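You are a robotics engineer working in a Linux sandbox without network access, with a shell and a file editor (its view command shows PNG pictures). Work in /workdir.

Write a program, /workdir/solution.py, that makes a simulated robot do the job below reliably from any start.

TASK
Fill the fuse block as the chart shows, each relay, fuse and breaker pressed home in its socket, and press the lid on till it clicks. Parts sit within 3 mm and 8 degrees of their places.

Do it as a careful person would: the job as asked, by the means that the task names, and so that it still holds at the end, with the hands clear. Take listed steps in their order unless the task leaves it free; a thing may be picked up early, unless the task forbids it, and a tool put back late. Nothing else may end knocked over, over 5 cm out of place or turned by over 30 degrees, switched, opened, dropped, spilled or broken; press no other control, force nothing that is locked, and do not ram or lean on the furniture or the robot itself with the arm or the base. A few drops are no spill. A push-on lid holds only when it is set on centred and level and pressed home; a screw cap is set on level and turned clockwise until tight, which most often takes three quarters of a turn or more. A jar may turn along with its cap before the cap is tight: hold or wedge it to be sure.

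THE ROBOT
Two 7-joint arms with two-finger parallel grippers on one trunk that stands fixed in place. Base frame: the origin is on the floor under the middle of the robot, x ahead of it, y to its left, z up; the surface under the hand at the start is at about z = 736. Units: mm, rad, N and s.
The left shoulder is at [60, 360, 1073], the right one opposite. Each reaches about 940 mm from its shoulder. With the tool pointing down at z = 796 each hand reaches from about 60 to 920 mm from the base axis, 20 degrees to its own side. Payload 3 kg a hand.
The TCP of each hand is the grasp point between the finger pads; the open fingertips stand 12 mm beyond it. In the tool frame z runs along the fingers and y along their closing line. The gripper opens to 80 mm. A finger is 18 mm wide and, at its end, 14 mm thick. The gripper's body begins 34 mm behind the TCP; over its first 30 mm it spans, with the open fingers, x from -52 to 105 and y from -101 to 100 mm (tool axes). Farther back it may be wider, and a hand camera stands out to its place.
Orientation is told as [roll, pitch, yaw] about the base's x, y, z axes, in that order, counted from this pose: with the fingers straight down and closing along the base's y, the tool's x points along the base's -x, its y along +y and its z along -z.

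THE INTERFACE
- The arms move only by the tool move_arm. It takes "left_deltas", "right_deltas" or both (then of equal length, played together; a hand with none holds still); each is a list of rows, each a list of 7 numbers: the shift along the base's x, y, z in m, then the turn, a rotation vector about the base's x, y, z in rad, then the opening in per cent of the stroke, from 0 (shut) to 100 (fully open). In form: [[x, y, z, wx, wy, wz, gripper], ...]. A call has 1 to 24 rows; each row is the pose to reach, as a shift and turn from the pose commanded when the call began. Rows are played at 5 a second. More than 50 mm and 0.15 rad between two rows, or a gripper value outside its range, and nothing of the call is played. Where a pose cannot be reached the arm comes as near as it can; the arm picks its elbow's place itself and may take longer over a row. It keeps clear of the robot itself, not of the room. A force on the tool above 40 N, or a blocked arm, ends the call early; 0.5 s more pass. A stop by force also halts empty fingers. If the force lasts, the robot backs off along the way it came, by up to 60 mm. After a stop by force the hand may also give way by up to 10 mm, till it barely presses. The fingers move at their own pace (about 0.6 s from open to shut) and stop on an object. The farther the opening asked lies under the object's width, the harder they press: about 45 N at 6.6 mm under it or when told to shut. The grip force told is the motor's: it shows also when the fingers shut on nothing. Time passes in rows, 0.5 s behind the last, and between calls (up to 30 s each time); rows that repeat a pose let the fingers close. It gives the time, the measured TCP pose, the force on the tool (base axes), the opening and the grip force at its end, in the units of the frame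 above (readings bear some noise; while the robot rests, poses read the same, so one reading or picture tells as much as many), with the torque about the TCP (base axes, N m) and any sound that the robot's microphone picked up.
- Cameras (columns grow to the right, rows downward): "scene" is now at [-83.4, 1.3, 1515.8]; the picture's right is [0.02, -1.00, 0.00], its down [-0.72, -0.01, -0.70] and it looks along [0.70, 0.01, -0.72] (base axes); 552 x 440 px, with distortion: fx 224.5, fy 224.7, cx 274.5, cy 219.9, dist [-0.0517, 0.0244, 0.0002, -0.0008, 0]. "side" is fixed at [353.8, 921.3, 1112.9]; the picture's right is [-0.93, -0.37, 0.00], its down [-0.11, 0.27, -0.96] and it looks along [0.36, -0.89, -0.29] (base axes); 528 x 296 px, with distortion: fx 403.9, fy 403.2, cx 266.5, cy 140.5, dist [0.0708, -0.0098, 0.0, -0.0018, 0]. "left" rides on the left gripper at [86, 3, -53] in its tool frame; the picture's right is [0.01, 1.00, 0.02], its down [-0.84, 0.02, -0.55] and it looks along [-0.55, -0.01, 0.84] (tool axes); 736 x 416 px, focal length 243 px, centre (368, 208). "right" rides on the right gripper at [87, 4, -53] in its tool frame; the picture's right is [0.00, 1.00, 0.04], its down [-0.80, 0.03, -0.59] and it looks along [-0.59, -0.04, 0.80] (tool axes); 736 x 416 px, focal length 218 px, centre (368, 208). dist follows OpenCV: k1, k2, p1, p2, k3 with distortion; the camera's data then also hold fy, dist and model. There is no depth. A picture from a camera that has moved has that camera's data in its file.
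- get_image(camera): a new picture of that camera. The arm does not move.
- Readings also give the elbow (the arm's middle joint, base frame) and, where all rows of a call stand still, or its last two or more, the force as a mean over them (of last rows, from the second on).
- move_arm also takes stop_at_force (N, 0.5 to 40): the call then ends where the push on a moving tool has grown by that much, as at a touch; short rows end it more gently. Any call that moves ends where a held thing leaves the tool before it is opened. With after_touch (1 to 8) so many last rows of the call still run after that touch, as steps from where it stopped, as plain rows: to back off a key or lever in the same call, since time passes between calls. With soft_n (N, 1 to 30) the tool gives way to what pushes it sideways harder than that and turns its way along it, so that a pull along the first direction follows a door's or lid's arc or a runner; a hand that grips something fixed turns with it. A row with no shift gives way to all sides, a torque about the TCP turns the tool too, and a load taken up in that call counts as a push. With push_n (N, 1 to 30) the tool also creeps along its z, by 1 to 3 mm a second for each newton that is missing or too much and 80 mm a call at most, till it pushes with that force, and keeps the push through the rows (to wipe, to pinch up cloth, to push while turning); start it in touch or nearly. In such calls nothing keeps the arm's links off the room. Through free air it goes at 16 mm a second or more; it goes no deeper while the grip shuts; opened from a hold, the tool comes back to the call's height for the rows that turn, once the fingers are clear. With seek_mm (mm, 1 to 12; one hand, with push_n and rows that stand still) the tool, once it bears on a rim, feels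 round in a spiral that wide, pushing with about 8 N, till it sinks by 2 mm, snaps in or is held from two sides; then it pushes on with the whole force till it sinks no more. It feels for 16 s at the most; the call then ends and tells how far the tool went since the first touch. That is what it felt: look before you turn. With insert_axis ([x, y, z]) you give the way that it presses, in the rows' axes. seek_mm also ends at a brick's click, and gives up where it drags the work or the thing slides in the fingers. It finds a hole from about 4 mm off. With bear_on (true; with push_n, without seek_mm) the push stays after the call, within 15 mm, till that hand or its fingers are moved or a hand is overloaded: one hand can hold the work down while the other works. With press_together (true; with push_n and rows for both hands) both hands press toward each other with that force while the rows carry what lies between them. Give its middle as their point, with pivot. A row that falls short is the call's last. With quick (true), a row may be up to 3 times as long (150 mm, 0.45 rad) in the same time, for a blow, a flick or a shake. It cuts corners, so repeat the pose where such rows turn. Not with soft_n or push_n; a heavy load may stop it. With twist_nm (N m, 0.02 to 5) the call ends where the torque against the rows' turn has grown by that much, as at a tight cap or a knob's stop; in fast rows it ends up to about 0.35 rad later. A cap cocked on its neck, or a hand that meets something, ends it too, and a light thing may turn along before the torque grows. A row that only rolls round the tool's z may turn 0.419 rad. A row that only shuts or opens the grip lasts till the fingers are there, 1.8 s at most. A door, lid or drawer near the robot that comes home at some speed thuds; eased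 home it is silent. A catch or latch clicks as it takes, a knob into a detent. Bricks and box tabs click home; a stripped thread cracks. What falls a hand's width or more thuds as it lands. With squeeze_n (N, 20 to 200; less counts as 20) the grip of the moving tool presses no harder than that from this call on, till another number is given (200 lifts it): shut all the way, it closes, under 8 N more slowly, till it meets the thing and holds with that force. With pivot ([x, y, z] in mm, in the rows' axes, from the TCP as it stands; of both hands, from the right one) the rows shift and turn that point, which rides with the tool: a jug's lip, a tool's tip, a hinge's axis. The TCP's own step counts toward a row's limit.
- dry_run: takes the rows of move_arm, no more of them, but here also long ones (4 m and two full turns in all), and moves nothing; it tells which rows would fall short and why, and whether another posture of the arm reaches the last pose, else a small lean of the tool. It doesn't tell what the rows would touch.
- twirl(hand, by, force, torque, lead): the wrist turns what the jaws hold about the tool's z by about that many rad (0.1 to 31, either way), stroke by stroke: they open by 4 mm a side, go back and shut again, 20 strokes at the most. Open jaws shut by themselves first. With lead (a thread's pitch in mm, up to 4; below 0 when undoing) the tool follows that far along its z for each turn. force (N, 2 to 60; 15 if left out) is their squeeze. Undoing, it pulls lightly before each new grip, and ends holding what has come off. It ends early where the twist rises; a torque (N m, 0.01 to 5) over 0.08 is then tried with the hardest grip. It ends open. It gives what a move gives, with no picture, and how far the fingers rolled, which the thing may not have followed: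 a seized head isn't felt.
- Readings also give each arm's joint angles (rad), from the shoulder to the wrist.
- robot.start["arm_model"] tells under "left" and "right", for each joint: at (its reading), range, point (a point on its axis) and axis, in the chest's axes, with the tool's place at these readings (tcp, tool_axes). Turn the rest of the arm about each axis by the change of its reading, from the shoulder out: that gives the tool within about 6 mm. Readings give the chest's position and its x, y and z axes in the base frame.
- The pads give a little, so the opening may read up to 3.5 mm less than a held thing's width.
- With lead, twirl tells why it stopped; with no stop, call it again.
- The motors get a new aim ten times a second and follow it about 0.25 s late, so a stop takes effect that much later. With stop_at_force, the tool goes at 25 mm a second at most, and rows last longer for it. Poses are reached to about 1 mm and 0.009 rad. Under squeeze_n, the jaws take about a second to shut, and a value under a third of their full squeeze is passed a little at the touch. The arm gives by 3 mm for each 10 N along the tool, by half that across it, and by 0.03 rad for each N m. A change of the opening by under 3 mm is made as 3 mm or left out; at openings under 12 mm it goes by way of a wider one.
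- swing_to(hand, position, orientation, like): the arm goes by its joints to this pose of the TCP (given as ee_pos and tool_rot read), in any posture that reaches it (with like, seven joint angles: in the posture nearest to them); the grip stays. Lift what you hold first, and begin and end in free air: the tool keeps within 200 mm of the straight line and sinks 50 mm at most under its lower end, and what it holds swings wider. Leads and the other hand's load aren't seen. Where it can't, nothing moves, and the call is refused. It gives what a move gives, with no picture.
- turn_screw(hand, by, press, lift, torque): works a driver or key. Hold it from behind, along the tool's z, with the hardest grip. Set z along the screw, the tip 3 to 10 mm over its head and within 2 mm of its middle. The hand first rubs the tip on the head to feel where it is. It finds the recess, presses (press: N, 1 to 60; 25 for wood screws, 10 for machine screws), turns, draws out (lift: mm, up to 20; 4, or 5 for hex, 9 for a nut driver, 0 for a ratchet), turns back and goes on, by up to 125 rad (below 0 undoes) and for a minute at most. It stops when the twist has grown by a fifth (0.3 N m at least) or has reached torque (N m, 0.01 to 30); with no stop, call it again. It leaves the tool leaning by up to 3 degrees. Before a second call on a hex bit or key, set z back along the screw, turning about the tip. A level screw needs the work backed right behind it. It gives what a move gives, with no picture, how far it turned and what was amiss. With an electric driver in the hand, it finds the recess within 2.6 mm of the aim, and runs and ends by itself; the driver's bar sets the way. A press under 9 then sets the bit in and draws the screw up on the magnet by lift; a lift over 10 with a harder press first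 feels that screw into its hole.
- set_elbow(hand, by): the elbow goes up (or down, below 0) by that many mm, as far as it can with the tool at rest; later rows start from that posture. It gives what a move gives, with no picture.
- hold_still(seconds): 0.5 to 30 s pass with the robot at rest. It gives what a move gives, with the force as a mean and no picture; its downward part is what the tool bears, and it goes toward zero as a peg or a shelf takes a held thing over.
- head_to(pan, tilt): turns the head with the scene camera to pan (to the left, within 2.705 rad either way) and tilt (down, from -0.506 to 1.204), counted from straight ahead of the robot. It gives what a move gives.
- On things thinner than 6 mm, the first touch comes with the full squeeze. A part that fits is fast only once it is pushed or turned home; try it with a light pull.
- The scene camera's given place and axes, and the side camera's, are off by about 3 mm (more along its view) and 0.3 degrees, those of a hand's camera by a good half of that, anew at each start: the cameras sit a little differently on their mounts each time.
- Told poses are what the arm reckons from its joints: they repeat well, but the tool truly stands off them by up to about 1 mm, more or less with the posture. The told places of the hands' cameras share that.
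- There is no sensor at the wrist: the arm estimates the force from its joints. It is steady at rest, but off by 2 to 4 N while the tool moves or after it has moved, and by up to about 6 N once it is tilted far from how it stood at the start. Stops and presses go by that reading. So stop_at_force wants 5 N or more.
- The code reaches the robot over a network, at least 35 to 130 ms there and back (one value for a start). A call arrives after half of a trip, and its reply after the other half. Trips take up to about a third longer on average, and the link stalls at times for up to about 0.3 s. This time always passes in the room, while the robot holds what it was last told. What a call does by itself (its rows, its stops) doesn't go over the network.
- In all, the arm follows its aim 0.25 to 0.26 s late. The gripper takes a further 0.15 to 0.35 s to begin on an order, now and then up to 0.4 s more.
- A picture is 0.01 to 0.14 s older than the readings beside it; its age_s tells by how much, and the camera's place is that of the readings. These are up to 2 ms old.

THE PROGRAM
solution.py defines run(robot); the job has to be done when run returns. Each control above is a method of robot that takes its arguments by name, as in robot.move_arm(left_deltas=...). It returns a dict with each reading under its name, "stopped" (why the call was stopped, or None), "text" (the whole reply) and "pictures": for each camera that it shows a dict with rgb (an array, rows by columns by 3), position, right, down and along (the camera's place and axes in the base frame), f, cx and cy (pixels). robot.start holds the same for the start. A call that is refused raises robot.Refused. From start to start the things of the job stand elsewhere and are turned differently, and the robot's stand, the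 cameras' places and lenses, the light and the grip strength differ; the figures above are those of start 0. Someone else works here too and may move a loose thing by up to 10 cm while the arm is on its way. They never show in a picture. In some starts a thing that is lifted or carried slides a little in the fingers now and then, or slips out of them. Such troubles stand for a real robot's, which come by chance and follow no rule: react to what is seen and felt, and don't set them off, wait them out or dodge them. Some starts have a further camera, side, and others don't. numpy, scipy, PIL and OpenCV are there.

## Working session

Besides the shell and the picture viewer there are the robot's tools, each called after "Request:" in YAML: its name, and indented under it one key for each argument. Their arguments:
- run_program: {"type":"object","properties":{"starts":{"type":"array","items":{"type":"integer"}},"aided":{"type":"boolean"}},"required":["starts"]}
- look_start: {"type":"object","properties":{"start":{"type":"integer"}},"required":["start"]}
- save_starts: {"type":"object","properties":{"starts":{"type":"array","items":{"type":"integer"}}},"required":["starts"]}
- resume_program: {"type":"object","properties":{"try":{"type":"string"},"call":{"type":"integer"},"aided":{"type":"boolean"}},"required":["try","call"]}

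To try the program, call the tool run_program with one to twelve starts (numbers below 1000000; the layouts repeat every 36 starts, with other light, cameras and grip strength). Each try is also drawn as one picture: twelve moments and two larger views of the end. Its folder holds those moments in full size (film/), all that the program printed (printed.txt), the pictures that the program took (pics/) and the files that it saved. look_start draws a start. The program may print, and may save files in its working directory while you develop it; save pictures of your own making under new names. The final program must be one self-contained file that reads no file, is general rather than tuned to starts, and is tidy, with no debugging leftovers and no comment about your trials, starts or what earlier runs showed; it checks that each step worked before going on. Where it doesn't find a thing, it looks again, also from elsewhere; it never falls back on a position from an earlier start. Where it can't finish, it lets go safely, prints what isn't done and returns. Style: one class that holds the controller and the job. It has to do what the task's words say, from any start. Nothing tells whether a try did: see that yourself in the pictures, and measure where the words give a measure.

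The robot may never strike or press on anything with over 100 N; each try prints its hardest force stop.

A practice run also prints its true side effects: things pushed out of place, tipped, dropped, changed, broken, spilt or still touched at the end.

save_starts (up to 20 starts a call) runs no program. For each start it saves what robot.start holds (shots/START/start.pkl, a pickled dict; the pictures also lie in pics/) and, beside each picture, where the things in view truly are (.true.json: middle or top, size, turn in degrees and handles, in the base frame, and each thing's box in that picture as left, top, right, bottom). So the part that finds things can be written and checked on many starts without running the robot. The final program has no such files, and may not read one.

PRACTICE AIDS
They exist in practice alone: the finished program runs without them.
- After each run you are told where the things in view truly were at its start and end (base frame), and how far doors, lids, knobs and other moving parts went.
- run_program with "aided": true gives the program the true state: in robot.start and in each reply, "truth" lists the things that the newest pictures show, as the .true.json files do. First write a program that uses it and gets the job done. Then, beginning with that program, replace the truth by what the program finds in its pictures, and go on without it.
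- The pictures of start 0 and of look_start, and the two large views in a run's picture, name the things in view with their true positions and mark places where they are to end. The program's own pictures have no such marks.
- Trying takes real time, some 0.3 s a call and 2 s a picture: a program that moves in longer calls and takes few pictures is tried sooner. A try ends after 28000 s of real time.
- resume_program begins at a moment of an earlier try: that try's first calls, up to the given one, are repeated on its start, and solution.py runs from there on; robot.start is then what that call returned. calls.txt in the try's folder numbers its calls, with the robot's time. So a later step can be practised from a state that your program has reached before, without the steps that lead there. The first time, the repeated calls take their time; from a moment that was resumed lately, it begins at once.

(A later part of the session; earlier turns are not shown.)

```bash
cd /workdir && ls && cat fin.py && wc -l src/*.py && cat src/40_plan.py
```

```text
_all.py
blk.npy
build.py
cal1.py
cal2.py
cl.py
ctx.sh
data
dbg_tail.py
dev.py
dr.py
ds.py
e1.py
e10.py
e11.py
e12.py
e13.py
e14.py
e15.py
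e16.py
e17.py
e18.py
e19.py
e2.py
e20.py
e3.py
e4.py
e5.py
e6.py
e7.py
e8.py
e9.py
endchk.py
exp
fin.py
fs.py
fullchk.py
gd.py
ins.sh
ld.sh
liddrop.py
mont.py
odd.py
old
pics
pu.py
rep.py
runs
sab_tail.py
sb.sh
sc.py
shots
show.py
sim.py
simall.sh
sl.py
sl2.py
smoke.py
solution.py
src
start0
strays0.pkl
strays1.pkl
strays2.pkl
strays3.pkl
t1.py
t10.py
t11.py
t12.py
t13.py
t14.py
t15.py
t16.py
t17.py
t18.py
t19.py
t2.py
t20.py
t21.py
t22.py
t23.py
t24.py
t25.py
t26.py
t27.py
t28.py
t29.py
t3.py
t30.py
t31.py
t32.py
t33.py
t34.py
t35.py
t36.py
t37.py
t38.py
t39.py
t4.py
t40.py
t41.py
t42.py
t43.py
t44.py
t45.py
t46.py
t47.py
t48.py
t49.py
t5.py
t50.py
t51.py
t6.py
t7.py
t8.py
t9.py
top.py
tr.py
two.sh
ut.py
v
# replay helpers for runs of the final build (pictures + json only)
from dev import *
import json
class Fin:
    def __init__(s,run):
        s.d=glob.glob(f'runs/{run}')[0]; s.F=sorted([f for f in glob.glob(s.d+'/pics/*.png') if '/000_' not in f],key=lambda f:int(f.split('/')[-1].split('_')[0]))
        class R: start=pickle.load(open(f'shots/{run.split("start")[1]}/start.pkl','rb')); Refused=KeyError
        j=s.j=FuseBlockJob(R); j.state=dict(j.state); s.i=0
        j.park=j.go=lambda *a,**k:None; j.picture=lambda h:s.next(); j.look=lambda *a,**k:s.next()
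        V=[s.view(i) for i in range(1,20,2)]; j.calibrate(V); j.spare_views=V; s.i=20; j.read_chart(0)
    def next(s): s.i+=1; return s.view(s.i-1)
    def view(s,i):
        j=s.j; f=s.F[i]; h=f[:-4].split('_')[-1]; p=json.load(open(f[:-4]+'.json')); p['rgb']=cv2.imread(f)[:,:,::-1].copy()
        T=shift(*p['position']); T[:3,:3]=np.transpose([p['right'],p['down'],p['along']]); T=T@inverse(j.mount[h])
        j.state[h+'_ee_pos']=place(T); j.state[h+'_tool_rot']=Rotation.from_matrix((T@TOOL_DOWN)[:3,:3]).as_euler('xyz')
        v=j.make_view(h,p); v.n=int(f.split('/')[-1].split('_')[0]); return v
def br(p): return f'{getattr(p.shape,"name","")} {place(p.pose).round(1)} ax {p.pose[:3,2].round(2)} s={p.score:.2f}'+(f' hue {heading(p.tint)/DEG:.0f}' if hasattr(p,'tint') else '')
   33 src/00_head.py
  122 src/10_geom.py
  127 src/12_things.py
  285 src/20_vision.py
   26 src/25_class.py
  182 src/30_motion.py
  219 src/40_plan.py
  266 src/50_look.py
  220 src/60_act.py
  186 src/70_job.py
 1666 total

    # ------------------------------------------------------------------ planning

    def gripper(self, hand, opening):
        """Boxes round the fingers, the palm, the camera and the wrist, in the tool's frame."""
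        x, y, z = place(self.mount[hand])
        fingers = [box(9, side * (opening / 2 + np.array(across)), along) for side in (-1, 1)
                   for across, along in (((0, 14.5), FINGERTIP), ((0, 25), (-36, -12)))]
        return np.array(fingers + [
            box(22, 104, (-50, -34)), box(33, 104, (-100, -50)), box((-54, 0), 17, (-90, -48)),
            box((0, x + 27), (y - 27, y + 27), (-105, z + 3)), box(50, 50, (-280, -100))])

    def body(self, hand):
        """Boxes round a hand and what it holds, in the tool's frame."""
        held = boxes_of(filter(None, [self.held[hand]]))
        return np.concatenate([self.gripper(hand, self.opening(hand)), held])

    def solids(self):
        """Boxes round all that stands on the table, except the loose parts."""
        seated = [socket for socket in self.sockets if socket.filled]
        return np.concatenate([self.fixtures, boxes_of(seated + self.lids)])

    def clutter(self):
        return np.concatenate([self.solids(), boxes_of(self.parts)])

    def obstacles(self, hand):
        return np.concatenate([self.clutter(), self.pose(OTHER[hand]) @ self.body(OTHER[hand])])

    def in_range(self, hand, goals):
        """Which poses keep the wrist within the arm's length and off the other, parked arm."""
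        wrists = place(goals @ shift(z=-207))
        apart = (wrists[:, 0] > 590) | (SIDE[hand] * wrists[:, 1] > -200)
        return apart & (length(wrists - self.shoulder(hand)) < 810)

    def choose(self, hand, goals, costs, body, obstacles, room=1.0, before=shift(z=HOVER),
               margin=0.12):
        """The cheapest goal that is free and in reach, as is the pose before it; else None.

        The answer holds the joint angles for the pose before.
        """
        order = np.argsort(costs)
        order = order[(self.in_range(hand, goals) & (costs < np.inf))[order]]
        for first in range(0, len(order), 150):
            batch = np.array(order[first:first + 150])
            boxes = goals[batch, None] @ body
            gaps = np.minimum(clearance(boxes, obstacles), clearance(before @ boxes, obstacles))
            free = (gaps >= room) & (lowest(boxes) > self.ground[2, 3])
            if not free.any():
                continue
            batch = batch[free]
            joints, reached = self.solve(hand, goals[batch], margin=margin)
            wrists = shift(*self.forward(hand, joints)[2][:, 5].T)
            reached &= clearance(wrists[:, None] @ box(45, 45, 72), obstacles) > 0
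            joints, approached = self.solve(hand, before @ goals[batch], joints)
            total = (costs[batch] + 0.1 * np.abs(joints - self.joints(hand)).max(1)
                     - 0.05 * np.minimum(gaps[free], 8))
            if np.any(reached & approached):
                best = np.where(reached & approached, total, np.inf).argmin()
                return Record(hand=hand, index=batch[best], goal=goals[batch[best]],
                              joints=joints[best], cost=total[best])
        return None

    def plan_seating(self, hand, socket, grip):
        """How a hand with the given grip reaches a socket, either way round."""
        goals = socket.pose @ turn(z=[0, np.pi]) @ grip
        body = self.gripper(hand, grip_width(socket.shape, grip))
        return self.choose(hand, goals, np.zeros(2), body, self.solids(), -1, margin=0.3)

    def seating_grips(self, socket):
        """For each hand, the grips with which it can fill a socket; leaning ones only at need."""
        tiers = [0], [10, -10], [20, -20]
        for pitches in [sum(tiers, [])] if socket.shape.name == "lid" else tiers:
            grips = top_grips(socket.shape, np.multiply(pitches, DEG))
            usable = {hand: grips[[bool(self.plan_seating(hand, socket, grip)) for grip in grips]]
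                      for hand in HANDS}
            if any(map(len, usable.values())):
                break
        return usable

    def floor_under(self, thing):
        """Height of a thing's underside, or of the surface below it if that seems higher."""
        middle = place(thing.pose)[None]
        tops = [solid[2, 2:].sum() for solid in self.solids()
                if hidden(middle, middle - 30 * UP, solid[None])[0]]
        return max(lowest(boxes_of([thing])[:1]), self.ground[2, 3],
                   *[top for top in tops if top < middle[0, 2]])

    def plan_grip(self, hand, thing, grips):
        """The best way for a hand to take a thing with one of the given grips."""
        goals = thing.pose @ grips
        steep = -goals[:, 2, 2] > np.cos(53 * DEG)
        widths = grip_width(thing.shape, grips).round(1)
        floor = self.floor_under(thing) + 1.3
        for play, width in product((13, 6), np.unique(widths[steep])):
            body = self.gripper(hand, width + play)
            options = goals[steep & (widths == width)]
            steepness = np.minimum(-options[:, 2, 2], 1)
            back = np.maximum(0, floor - lowest(options[:, None] @ body[:4])) / steepness
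            costs = np.arccos(steepness) + np.linspace(0, 0.5, len(options))
            costs[back > 14] = np.inf
            way = self.choose(hand, options @ shift(z=-back), self.varied(costs, thing), body,
                              self.clutter())
            if way:
                way.width, way.play = width, play
                return way
        return None

    def plan_pick(self, thing, socket):
        """A way to take a thing: to seat it at once, to pass it on, or else to move it."""
        hands = self.nearest_hands(place(thing.pose))
        choices = [("seat", hand, socket.grips[hand]) for hand in hands]
        choices += [("pass", hand, side_grips(thing.shape)) for hand in hands
                    if thing.shape.name != "lid" and len(socket.grips[OTHER[hand]])]
        choices += [("move", hand, grips)
                    for grips, hand in product(carrying_grips(thing.shape), hands)]
        for purpose, hand, grips in choices:
            way = self.plan_grip(hand, thing, grips)
            if way:
                way.purpose = purpose
                return way
        return None

    def plan_laying(self, hand, socket):
        """A way to put a held thing down, a part on its side, where it can be taken better."""
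        held = self.held[hand]
        if held.shape.name == "lid":
            attitudes, awkward, middle = ATTITUDES[:1], np.zeros(1), 300 * SIDE[hand]
        else:
            tilt, roll = grid(np.arange(0, 181, 15) * DEG, np.arange(4) * np.pi / 2)
            attitudes, awkward, middle = turn(y=tilt) @ turn(z=roll), 10 * np.abs(np.cos(tilt)), 0
        tools = attitudes @ inverse(held.pose)
        body = np.concatenate([self.gripper(hand, held.width + 16), boxes_of([held])])
        bottoms = lowest(tools[:, None] @ body)
        awkward += lowest(attitudes[:, None] @ held.shape.boxes) - bottoms
        tool = (shift(z=self.ground[2, 3] + 1 - bottoms) @ tools)[awkward.argmin()]

        x, y, yaw = grid(np.arange(360, 700, 25), middle + np.arange(-250, 251, 25),
                         np.arange(12) * 30 * DEG)
        spots = shift(x, y, self.ground[2, 3])
        depth, side, _ = place(inverse(self.ground) @ spots).T
        room = clearance(spots[:, None] @ box(1, 1, (0, 20)), self.clutter(), 150)
        room = np.minimum(room, -beyond(depth, side, (375, 600)))
        costs = 0.002 * np.abs(y - middle) + 0.006 * np.abs(depth + 200) - 0.015 * room
        costs += 0.3 * self.chance.random(len(costs)) - 0.4 * np.cos(2 * yaw)
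        costs += self.setbacks_at(spots)
        costs[beyond(depth, side, (340, 590)) > -held.shape.half.max()] = np.inf
        goals, ways = shift(x, y) @ turn(z=yaw) @ tool, []
        for _ in range(20):
            way = self.choose(hand, goals, costs, body, self.clutter(), 6)
            if not way:
                break
            ways.append(way)
            after = self.plan_pick(Record(shape=held.shape, pose=way.goal @ held.pose), socket)
            if after and after.purpose != "move":
                return way
            costs += 0.3 * (yaw == yaw[way.index])
            costs += 0.3 * (length(place(spots) - place(spots[way.index])) < 40)
        return next(iter(ways), None)

    def plan_slide(self, thing, socket):
        """A way to slide a thing nearer or into the open, with the shut fingertips on its top."""
        hands = self.nearest_hands(place(thing.pose))
        shoulder = self.shoulder(hands[0])
        own, clutter = boxes_of([thing]), self.clutter()
        compass = np.arange(24) * 15 * DEG + heading(self.ground[:, 0])
        bearings, spans = grid(compass, (25, 50, 80, 110, 150))
        slides = turn(z=bearings) @ shift(spans) @ turn(z=-bearings)
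        tracks = np.linspace(np.eye(4), slides, 12, axis=1)
        gaps = clearance(tracks[:, :, None] @ own, self.solids(), 60)
        ends = slides @ thing.pose
        reaches = length((place(ends) - shoulder)[:, :2])
        costs = (0.004 * spans - 0.02 * gaps[:, -1] + self.setbacks_at(ends)
                 + 0.02 * np.maximum(0, reaches - 770)
                 + 0.4 * np.maximum(0, np.minimum(gaps[:, 0], 1) - gaps.min(1))
                 - 0.06 * clearance(tracks[:, 3:, None] @ own, boxes_of(self.parts), 10).min(1))
        for index in np.argsort(costs)[:40]:
            after = Record(shape=thing.shape, pose=ends[index])
            costs[index] -= 2 * bool(self.plan_pick(after, socket))

        top = 1 / np.abs(inverse(own[0])[:3, 2]).max()
        top += thing.shape.travel * (thing.pose[2, 2] < -0.7)
        spot = place(thing.pose) + top * UP
        if thing.shape.name == "lid":
            sides = place(thing.pose @ shift([40, -40, 0, 0], [0, 0, 65, -65], top))
            spot = sides[length(sides - shoulder).argmin()]
        touches = {hand: self.fingertip_poses(hand, spot) for hand in hands}
        for index, hand in product(np.argsort(self.varied(costs, thing))[:60], hands):
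            starts, body = touches[hand], self.gripper(hand, 0)
            if not len(starts):
                continue
            swept = tracks[index, ::-2, None, None] @ starts[:, None] @ body
            usable = clearance(swept, clutter).min(0) > 1
            usable &= self.solve(hand, slides[index] @ starts)[1]
            leans = np.where(usable, np.arccos(-starts[:, 2, 2]), np.inf)
            way = self.choose(hand, starts, leans, body, clutter)
            if way and self.solve(hand, tracks[index] @ way.goal, way.joints, 0.06)[1].all():
                way.purpose, way.slide = "slide", slides[index]
                return way
        return None

    def fingertip_poses(self, hand, spot):
        """Some free poses in reach, leaning in any way, with the shut fingertips on a spot."""
        lean, aside, roll = self.chance.uniform((0.01, -1, -np.pi), (0.95, 1, np.pi), (5000, 3)).T
        bearing = heading(spot - self.shoulder(hand)) + aside + (np.pi - 1) * aside ** 5
        tools = turn(z=bearing) @ turn(y=-lean) @ facing(roll)
        low_corner = np.clip(tools[:, 2, :2] / 0.15, -1, 1) * (7, 11)
        tools = shift(*spot) @ tools @ shift(*low_corner.T, -FINGERTIP)
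        tools = tools[self.in_range(hand, tools)]
        room = clearance(tools[:, None] @ self.gripper(hand, 0), self.clutter(), 8)
        costs = np.arccos(-tools[:, 2, 2]) - 0.05 * room + 0.5 * self.chance.random(len(tools))
        return tools[room > 1][np.argsort(costs[room > 1])[:150]]

    def varied(self, costs, thing):
        """Costs that differ from the last time if something has gone wrong at a thing's place."""
        return costs + 0.25 * self.setbacks_at(thing.pose) * self.chance.random(len(costs))

    def setbacks_at(self, poses):
        """How often a thing near each pose has been left short of its socket."""
        return sum(length(spot - place(poses)) < 30 for spot in self.setbacks)
```

Request:
save_starts:
  starts: [2348]

```text
shots/2348: start.pkl, pics/000_scene.true.json, pics/000_right.true.json, pics/000_left.true.json, pics/000_side.true.json
```

```bash
cd /workdir && cat src/00_head.py src/10_geom.py src/12_things.py src/25_class.py src/30_motion.py
```

```text
"""Fill a fuse block as its chart shows, then press the lid on.

The loose parts lie on their sides. One hand picks a part up by its edges and offers it to the
other, which takes it from the top and presses it into its socket until it snaps. Lengths are in
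mm and angles in rad; a pose is a 4 x 4 matrix in the base frame.
"""
from itertools import product
from types import SimpleNamespace as Record

import cv2
import numpy as np
from scipy import ndimage
from scipy.optimize import least_squares, linear_sum_assignment
from scipy.spatial.transform import Rotation

HANDS = ("left", "right")
OTHER = {"left": "right", "right": "left"}
SIDE = {"left": 1, "right": -1}
DEG = np.pi / 180
UP = np.array([0.0, 0.0, 1.0])
TOOL_DOWN = np.diag([-1.0, 1.0, -1.0, 1.0])
STROKE = 80.0
FINGERTIP = 12.0
HOVER = 100.0
ROUGH_TABLE_HEIGHT = 738.0
TOUCH, LIGHT_PUSH, HARD_PUSH, STEADY_PULL = 6.0, 18.0, 37.0, 28.0
MOST_STEPS = 120
# The viewing distance of each look over the table, and how far its aim is shifted outward.
SURVEYS = [(250, 0), (300, 0), (200, 40), (220, -50), (280, 70), (180, -20)]
# Where to feel for a socket, in steps across and along the closing line.
SEARCH = [(0, 0), (1, 0), (-1, 0), (0, 1), (0, -1)]


# ---------------------------------------------------------------------- poses and boxes

def shift(x=0.0, y=0.0, z=0.0):
    """Translation; arrays give a stack of poses."""
    offset = np.stack(np.broadcast_arrays(x, y, z), -1)
    pose = np.tile(np.eye(4), offset.shape[:-1] + (1, 1))
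    pose[..., :3, 3] = offset
    return pose


def turn(x=0.0, y=0.0, z=0.0):
    """Rotation by a rotation vector; arrays give a stack of poses."""
    vector = np.stack(np.broadcast_arrays(x, y, z), -1)
    pose = np.tile(np.eye(4), vector.shape[:-1] + (1, 1))
    matrices = Rotation.from_rotvec(vector.reshape(-1, 3)).as_matrix()
    pose[..., :3, :3] = matrices.reshape(vector.shape + (3,))
    return pose


def facing(yaw=0.0, pitch=0.0):
    """The tool pointing down, pitched about its closing line and then turned about the vertical."""
    return turn(z=yaw) @ turn(y=pitch) @ TOOL_DOWN


def inverse(pose):
    return np.linalg.inv(pose)


def apply(pose, points):
    """Points (n, 3) of a pose's own frame, in the outer frame."""
    return points @ np.swapaxes(pose[..., :3, :3], -1, -2) + pose[..., None, :3, 3]


def place(pose):
    return pose[..., :3, 3]


def length(vectors):
    return np.linalg.norm(vectors, axis=-1)


def unit(vectors):
    return vectors / (length(vectors)[..., None] + 1e-12)


def rotation_between(start, goal):
    relative = goal[..., :3, :3] @ np.swapaxes(start[..., :3, :3], -1, -2)
    return Rotation.from_matrix(relative).as_rotvec()


def heading(vector):
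    return np.arctan2(vector[..., 1], vector[..., 0])


def grid(*axes):
    """All combinations of the axes' values, one flat array for each axis."""
    return [values.ravel() for values in np.meshgrid(*axes, indexing="ij")]


def stretch(scale):
    return np.diag([scale, scale, scale, 1.0])


def box(x, y, z):
    """The map of the cube from -1 to 1 onto a box. A side is a range, or half a centred size."""
    sides = np.array([side if np.ndim(side) else (-side, side) for side in (x, y, z)])
    return shift(*sides.mean(1)) @ np.diag([*np.ptp(sides, axis=1) / 2, 1])


def lowest(boxes):
    """Height of the lowest corner among some boxes."""
    return (boxes[..., 2, 3] - np.abs(boxes[..., 2, :3]).sum(-1)).min(-1)


def gap(first, second):
    """Distance between pairs of boxes along their best separating axis; below zero in overlap."""
    edges = np.concatenate([first[:, :3, :3], second[:, :3, :3]], 2)
    rows = np.swapaxes(edges, 1, 2)
    crossed = np.cross(rows[:, :3, None], rows[:, None, 3:]).reshape(-1, 9, 3)
    axes = unit(np.concatenate([rows, crossed + 1e-6], 1))
    apart = np.abs(axes @ (place(first) - place(second))[..., None])[..., 0]
    return (apart - np.abs(axes @ edges).sum(2)).max(1)


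def clearance(bodies, obstacles, enough=30.0):
    """Least distance from the obstacles for each of a stack of bodies, all made of boxes."""
    if len(bodies) > 1 and bodies.size * len(obstacles) > 1e6:
        halves = np.array_split(bodies, 2)
        return np.concatenate([clearance(half, obstacles, enough) for half in halves])
    reach = np.abs(bodies[..., None, :3, :3]).sum(-1) + np.abs(obstacles[:, :3, :3]).sum(-1)
    gaps = (np.abs(place(bodies)[..., None, :] - place(obstacles)) - reach).max(-1)
    near = np.nonzero(gaps < enough)
    gaps[near] = gap(bodies[near[:-1]], obstacles[near[-1]])
    return gaps.min((-1, -2), initial=enough)


def hidden(eyes, points, boxes):
    """Whether any of the boxes stands in the line of sight from an eye to a point."""
    blocked = np.zeros(np.broadcast_shapes(eyes.shape, points.shape)[:-1], bool)
    for to_cube in inverse(boxes):
        start = apply(to_cube, eyes)
        way = apply(to_cube, points) - start + 1e-9
        enter = ((-np.sign(way) - start) / way).max(-1)
        leave = ((np.sign(way) - start) / way).min(-1)
        blocked |= np.maximum(enter, 0) < np.minimum(leave, 1)
    return blocked


def covered(points, boxes):
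    """Which points lie in or under any of the boxes."""
    return hidden(points + 60 * UP, points - 2 * UP, boxes)


def project(view, points):
    """Pixel coordinates of points; what lies behind the camera lands far outside."""
    local = (points - place(view.camera)) @ view.camera[:3, :3]
    return view.centre + view.focal * local[..., :2] / np.maximum(local[..., 2:], 1e-3)


def sample(image, pixels, interpolation=cv2.INTER_LINEAR):
    """Values of an image at a two-dimensional array of pixel coordinates."""
    return cv2.remap(image, pixels.astype(np.float32), None, interpolation)


# ---------------------------------------------------------------------- the things of the job

# Sizes are nominal; their common scale is measured from the block.
BLACK, GREY, COLOURED = range(3)
WORK_AREA = box(375, 600, (-1, 0))
BLOCK_HEIGHT = 42.0
BLOCK_BOXES = np.array([  # housing, ears, bolt heads and the two cable glands
    box(73, 103, (0, BLOCK_HEIGHT)), box(14, 126, (0, 5)), box(7, 122, (0, 10)),
    box((0, 92), (60, 80), (0, 26)), box((0, 100), (-64, -38), (0, 29))])
HOLDER_BOXES = {"left": box(43, 94, (0, 18)), "right": box(39, 94, (0, 18))}
LID_BOXES = np.array([box(72.5, 102.5, 21.2), box(6.6, 34, (21.2, 34.5))])
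LID_OVERLAP = 8.6
BREAKER_PLATE = box(5.25, 14.8, (-13.15, -9))
UNEXPLORED = np.array([  # the room that things may take up, until they have been seen
    box(450, 650, (0, 70)), box((200, 600), 450, (0, 140)), box((260, 600), 450, (140, 340))])
CHART_BOX = box(144, 199, (-120, 2))
CHART_HEIGHT = 252.0
CHART_ZOOM = 1.555
SOCKETS = [("large relay", x, 74.0) for x in (44.0, 0.0, -44.0)] + [
    (style, x, y) for style, y in (("small relay", 26.0), ("fuse", -28.0), ("fuse", -76.0))
    for x in (46.5, 15.5, -15.5, -46.5)]
# Half sizes of a socket's printed outline, of its cell on the chart and of the frame round a slot.
STYLES = {
    "large relay": Record(outline=(16, 16), cell=(25, 25), frame=(1.6, 3.5), slot=(8.0, 7.75)),
    "small relay": Record(outline=(10, 13), cell=(17.5, 22), frame=(1.6, 2.35), slot=(4.05, 4.45)),
    "fuse": Record(outline=(13, 17.9), cell=(13.5, 30), frame=(1.45, 4.9), slot=(0.0, 8.35)),
}
# Socket style, paint, size of the body, size of a pin and the lean when lying on the broad side.
PARTS = {
    "large relay": ("large relay", BLACK, (27.6, 27.6, 24.8), (1.0, 5.8, 10.3), 0.0),
    "small relay": ("small relay", GREY, (14.6, 22.5, 24.8), (1.0, 3.3, 9.8), 0.0),
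    "breaker": ("fuse", GREY, (9.6, 28.2, 26.3), (1.0, 8.5, 12.7), 1 * DEG),
    "fuse": ("fuse", COLOURED, (7.5, 29.0, 21.5), (1.0, 8.4, 12.7), -3 * DEG),
}


def make_shape(boxes, paint, spacing, **details):
    """A body with further boxes on it, and sample points along their edges and inside them."""
    edges, inner = [], []
    for index, solid in enumerate(boxes):
        half = np.diag(solid)[:3]
        for axis, first, second in product(range(3), (-1, 1), (-1, 1)):
            along, one, two = np.roll(np.eye(3), -axis, 0) * [[1], [first], [second]]
            count = round(2 * half[axis] / spacing + 0.2)
            edges += [(place(solid) + half * (one + two + along * ((2 * step + 1) / count - 1)),
                       along * 2 * half[axis] / count, one, two, index) for step in range(count)]
        spread = [(0, 0, -0.5), (0, 0, 0.2)] if index else list(product((-0.6, 0.6), repeat=3))
        inner += list(apply(solid, np.array(spread)))
    points, steps, one, two, index = map(np.array, zip(*edges))
    return Record(boxes=np.array(boxes), half=np.diag(boxes[0])[:3], paint=paint, steps=steps,
                  points=np.vstack([points, inner]), faces=(one, two),
                  on_body=np.r_[index == 0, np.arange(len(inner)) < 8], **details)


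def make_part(name, scale):
    """A part upright round the middle of its body.

    From above it is gripped at the yaw that leaves the fingers room between its neighbours.
    """
    style, paint, body, pin, lean = PARTS[name]
    slots = sorted(set(product(*[(-offset, offset) for offset in STYLES[style].slot])))
    boxes = [box(*np.divide(body, 2))] + [
        shift(x, y, -(body[2] + pin[2]) / 2) @ box(*np.divide(pin, 2)) for x, y in slots]
    boxes = stretch(scale) @ (boxes + [BREAKER_PLATE] * (name == "breaker"))
    return make_shape(boxes, paint, 6, name=name, handle=boxes[0], travel=scale * pin[2],
                      grip_yaw=np.pi / 2 * (style == "fuse"), lean=lean)


def make_lid(scale):
    boxes = stretch(scale) @ LID_BOXES
    return make_shape(boxes, BLACK, 22, name="lid", handle=boxes[1], travel=scale * LID_OVERLAP,
                      grip_yaw=np.pi / 2)


def make_chart(scale):
    cells = [shift(CHART_ZOOM * x, CHART_ZOOM * y) @ box(*STYLES[style].cell, (0.1, 0.3))
             for style, x, y in SOCKETS]
    return make_shape(stretch(scale) @ [box(141, 196, (-2, 0)), *cells], None, 40, scale=scale)


def top_grips(shape, pitches):
    """Tool poses in a thing's frame from which it can be pressed home, the best first."""
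    top, height = shape.handle[2, 3] + shape.handle[2, 2], 2 * shape.handle[2, 2]
    pitch, depth, flip = grid(pitches, (min(14, height - 1.5), 9), (0, np.pi))
    tips = FINGERTIP * np.cos(pitch) + 9 * np.abs(np.sin(pitch))
    return shift(z=top - depth + tips) @ facing(shape.grip_yaw + flip, pitch)


def side_grips(shape):
    """Tool poses in a part's frame that leave its top free for the other hand."""
    pitch, yaw = grid(np.array([-100, -110, -120]) * DEG, np.arange(4) * np.pi / 2)
    under_fingers = np.minimum(0.5, 2 * shape.half[2] - 18.5 + 8.5 * np.cos(pitch))
    height = np.where(np.abs(np.sin(yaw)) > 0.5, 4.5, under_fingers)
    return shift(z=height - shape.half[2]) @ facing(shape.grip_yaw + yaw, pitch)


def carrying_grips(shape):
    """Sets of tool poses in a thing's frame from which it can be moved.

    A part is best gripped across its axis, so that it can be laid on its side.
    """
    if shape.name == "lid":
        return [top_grips(shape, np.arange(-30, 41, 10) * DEG)]
    x, z, pitch, yaw = grid((0, 7, -7), (0, 7, -7, 16, -16), np.arange(-180, 180, 10) * DEG,
                            np.arange(4) * np.pi / 2)
    grips, across = shift(z=z) @ facing(yaw, pitch) @ shift(x), np.abs(np.sin(pitch)) > 0.6
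    return [grips[across & (x == 0) & (np.abs(z) < 10)], grips[~across & (z * np.cos(pitch) > -8)]]


def grip_width(shape, grips):
    return 2 * np.abs(grips[..., :3, 1]) @ np.diag(shape.handle)[:3]


def boxes_of(things):
    return np.reshape([solid for thing in things for solid in thing.pose @ thing.shape.boxes],
                      (-1, 4, 4))


def shapes_of(things):
    return list({thing.shape.name: thing.shape for thing in things}.values())


def body_gap(thing, boxes):
    """Distance of a thing's body from some boxes; below zero in overlap."""
    return clearance(boxes_of([thing])[None, :1], boxes, 500)[0]


class FuseBlockJob:
    """The robot's controller and the job. A step that goes wrong raises a RuntimeError."""

    def __init__(self, robot):
        self.robot = robot
        self.state = robot.start
        self.arms = robot.start["arm_model"]
        self.chest = shift(*robot.start["chest position"])
        self.chest[:3, :3] = np.transpose(robot.start["chest axes"])
        self.asked_opening = dict.fromkeys(HANDS, STROKE)
        self.held = dict.fromkeys(HANDS)
        self.arm_offset = {hand: np.zeros(3) for hand in HANDS}
        self.mount_error = {hand: np.eye(4) for hand in HANDS}
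        self.neutral = {}
        self.first_views = [self.make_view(hand, robot.start["pictures"][hand]) for hand in HANDS]
        self.mount = {view.hand: inverse(self.pose(view.hand)) @ view.camera
                      for view in self.first_views}
        self.ground, self.scale = shift(z=ROUGH_TABLE_HEIGHT), 1.0
        self.fixtures = np.empty((0, 4, 4))
        self.surfaces, self.sockets, self.parts, self.lids, self.setbacks = [], [], [], [], []
        self.rim = None  # the lid's seat
        self.aim = None  # the socket or seat that is being filled
        self.spare_views, self.snapped = [], False
        self.chance = np.random.default_rng(0)

    # ------------------------------------------------------------------ kinematics

    def pose(self, hand):
        """The tool's measured pose, corrected for the offset between the arms."""
        attitude = np.eye(4)
        attitude[:3, :3] = Rotation.from_euler("xyz", self.state[hand + "_tool_rot"]).as_matrix()
        return shift(*(self.state[hand + "_ee_pos"] + self.arm_offset[hand])) @ attitude @ TOOL_DOWN

    def joints(self, hand):
        return np.array(self.state[hand + "_joint angles"])

    def opening(self, hand):
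        return self.state[hand + "_opening"]

    def shoulder(self, hand):
        return apply(self.chest, np.array(self.arms[hand]["point"]))[0]

    def forward(self, hand, joints):
        """Tool poses, joint axes and joint points for a stack of joint angles."""
        arm = self.arms[hand]
        frame = np.tile(self.chest, (len(joints), 1, 1))
        axes, points = [], []
        for axis, point, angle in zip(arm["axis"], np.array(arm["point"]), (joints - arm["at"]).T):
            axes.append(frame[:, :3, :3] @ axis)
            points.append(frame[:, :3, :3] @ point + place(frame))
            step = turn(*np.outer(axis, angle))
            step[:, :3, 3] = point - step[:, :3, :3] @ point
            frame = frame @ step
        tool = shift(*arm["tcp"])
        tool[:3, :3] = np.transpose(arm["tool_axes"])
        return frame @ tool, np.stack(axes, 1), np.stack(points, 1)

    def solve(self, hand, goals, seeds=None, margin=0.12):
        """Elbow-up joint angles for a stack of poses, and which of them are reached."""
        low, high = np.transpose(self.arms[hand]["range"]) + [[margin], [-margin]]
        low[3] = 0.55 + margin
        low[2], high[2] = -0.9, 0.9
        if seeds is None:
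            bearing = heading(place(goals) - self.shoulder(hand))
            yaw = np.arctan2(-goals[:, 0, 1] - goals[:, 1, 0], goals[:, 1, 1] - goals[:, 0, 0])
            gap = (low[6] + high[6]) / 2 - np.pi
            joints = np.tile([0.0, 0.3, 0.0, 1.9, 0.0, 0.9, 0.0], (len(goals), 1))
            joints[:, 0] = -SIDE[hand] * bearing
            joints[:, 6] = (SIDE[hand] * (yaw - bearing) - gap) % (2 * np.pi) + gap
        else:
            joints = np.broadcast_to(seeds, (len(goals), 7))
        for step in range(30):
            poses, axes, points = self.forward(hand, joints)
            error = np.hstack([(place(goals) - place(poses)) / 300, rotation_between(poses, goals)])
            reached = np.abs(error).max(1) < 1e-3
            settling = seeds is None and step < 12
            if reached.all() and not settling:
                break
            levers = np.cross(axes, place(poses)[:, None] - points) / 300
            columns = np.concatenate([levers, axes], 2)
            pull = joints * [0, 0, -0.4 * settling, 0, 0, 0, 0]
            free = np.ones(joints.shape, bool)
            for _ in range(2):
                active = columns * free[..., None]
                jacobian = np.swapaxes(active, 1, 2)
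                rest = error[..., None] - jacobian @ pull[..., None]
                weights = np.linalg.solve(jacobian @ active + 3e-4 * np.eye(6), rest)
                change = pull + (active @ weights)[..., 0]
                free = ~((joints >= high) & (change > 0) | (joints <= low) & (change < 0))
            change /= np.maximum(1, np.abs(change).max(1, keepdims=True) / 0.4)
            joints = np.clip(joints + change, low, high)
        return joints, reached

    # ------------------------------------------------------------------ motion

    def move(self, hand, goal=None, opening=None, step=45.0, rest=0, **options):
        """Go straight to a pose, so many mm a row. Returns whether nothing stopped the move."""
        if opening is not None:
            self.asked_opening[hand] = float(np.clip(opening, 0, STROKE))
        while True:
            start = self.pose(hand)
            end = start if goal is None else goal
            way, twist = place(end) - place(start), rotation_between(start, end)
            count = int(max(length(way) / step, length(twist) / 0.14)) + 1
            shares = [*np.arange(1, count + 1) / count, *[1.0] * rest]
            percent = 100 * self.asked_opening[hand] / STROKE
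            rows = [np.r_[way * share / 1000, twist * share, percent].tolist() for share in shares]
            self.state = self.robot.move_arm(**{hand + "_deltas": rows[:24]}, **options)
            self.snapped |= "snap" in str(self.state.get("heard"))
            if self.state["stopped"] or any("out of reach" in key for key in self.state):
                return False
            if count <= 24:
                return True

    def swing(self, hand, goal, joints):
        """Go by the joints to a pose in the given posture."""
        angles = Rotation.from_matrix((goal @ TOOL_DOWN)[:3, :3]).as_euler("xyz")
        try:
            self.state = self.robot.swing_to(
                hand=hand, position=(place(goal) - self.arm_offset[hand]).tolist(),
                orientation=angles.tolist(), like=joints.tolist())
        except self.robot.Refused:
            return False
        return not self.state["stopped"]

    def leeway(self, hand, start, end):
        """How much more room a swing between two postures has than it needs."""
        path = self.forward(hand, np.linspace(start, end, 40))[0]
        boxes = path[:, None] @ self.body(hand)
        room = np.minimum(clearance(boxes, self.obstacles(hand)), lowest(boxes) - self.ground[2, 3])
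        return room.min() - min(15, room[0] - 2, room[-1] - 2)

    def retreat(self, hand, joints):
        """Postures that lead from a given one to the arm drawn in; at need it rises first."""
        drawn_in = np.array([joints[0], 0, 0, 2.3, 0, 0.84, joints[6]])
        if self.leeway(hand, joints, drawn_in) >= 0:
            return [drawn_in]
        x, z = grid((0, -40, -100), (40, 80, 130))
        raised = self.solve(hand, shift(x, 0, z) @ self.forward(hand, joints[None])[0], joints)[0]
        rooms = [min(self.leeway(hand, joints, posture), self.leeway(hand, posture, drawn_in))
                 for posture in raised]
        return [raised[np.argmax(rooms)], drawn_in]

    def travel(self, hand, goal, joints):
        """Swing to a pose: directly if that way is free, else drawn in and high over the table."""
        if self.leeway(hand, self.joints(hand), joints) >= 0 and self.swing(hand, goal, joints):
            return
        for posture in self.retreat(hand, self.joints(hand)) + self.retreat(hand, joints)[::-1]:
            self.check_grip(hand)
            self.swing(hand, self.forward(hand, posture[None])[0][0], posture)
        self.check_grip(hand)
        arrived = self.swing(hand, goal, joints)
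        self.check_grip(hand)
        if not arrived:
            raise RuntimeError(f"the {hand} hand did not get through")

    def carry(self, hand, goal, joints):
        """Take a held thing to a pose, low and slowly. It is turned round in front of the block."""
        height = max(self.pose(hand)[2, 3], goal[2, 3])
        postures = self.solve(hand, shift(self.front(), 0, [height] * 2) @ TOOL_DOWN)[0]
        postures[:, 6] = self.joints(hand)[6], joints[6]
        before, after = self.forward(hand, postures)[0]
        for pose in (before, after, goal):
            arrived = (pose is after and self.swing(hand, after, postures[1])
                       or self.move(hand, pose, step=30))
            self.check_grip(hand)
            if self.state["stopped"] or pose is goal and not arrived:
                raise RuntimeError(f"the {hand} hand did not get through")

    def front(self):
        """How far ahead of the robot the middle between the table's edge and the block lies."""
        forward = self.ground[:3, 0]
        return (place(self.ground) @ forward - 180) / forward[0]

    def go(self, hand, goals, costs):
        """Travel to the cheapest of some poses in free air."""
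        way = self.choose(hand, goals, costs, self.body(hand), self.obstacles(hand), 20, np.eye(4))
        if not way:
            raise RuntimeError(f"the {hand} hand has no free pose")
        self.travel(hand, way.goal, way.joints)

    def park(self, hand):
        goal = shift(380, SIDE[hand] * 430, 980) @ TOOL_DOWN
        if length(place(self.pose(hand)) - place(goal)) > 10:
            self.travel(hand, goal, self.solve(hand, goal[None])[0][0])

    def nearest_hands(self, point):
        return sorted(HANDS, key=lambda hand: length(self.shoulder(hand) - point))

    def rise(self, hand, height=HOVER):
        self.move(hand, shift(z=height) @ self.pose(hand))

    def check_grip(self, hand):
        """Raise if what the hand held has left its fingers, and note where to look for it."""
        held = self.held[hand]
        if held and self.opening(hand) < held.width - 5:
            self.held[hand] = None
            below = shift(*place(self.pose(hand))[:2], self.ground[2, 3] + 20)
            below[2, 3] += BLOCK_HEIGHT * covered(place(below)[None], self.solids())[0]
            self.leave(held.shape, below)
            raise RuntimeError(f"the {held.shape.name} slipped out of the {hand} hand")

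    def leave(self, shape, pose):
        """Note a thing that has not been looked at since it was handled."""
        things = self.lids if shape.name == "lid" else self.parts
        things.append(Record(shape=shape, pose=pose, score=None, tint=self.aim.tint))
```

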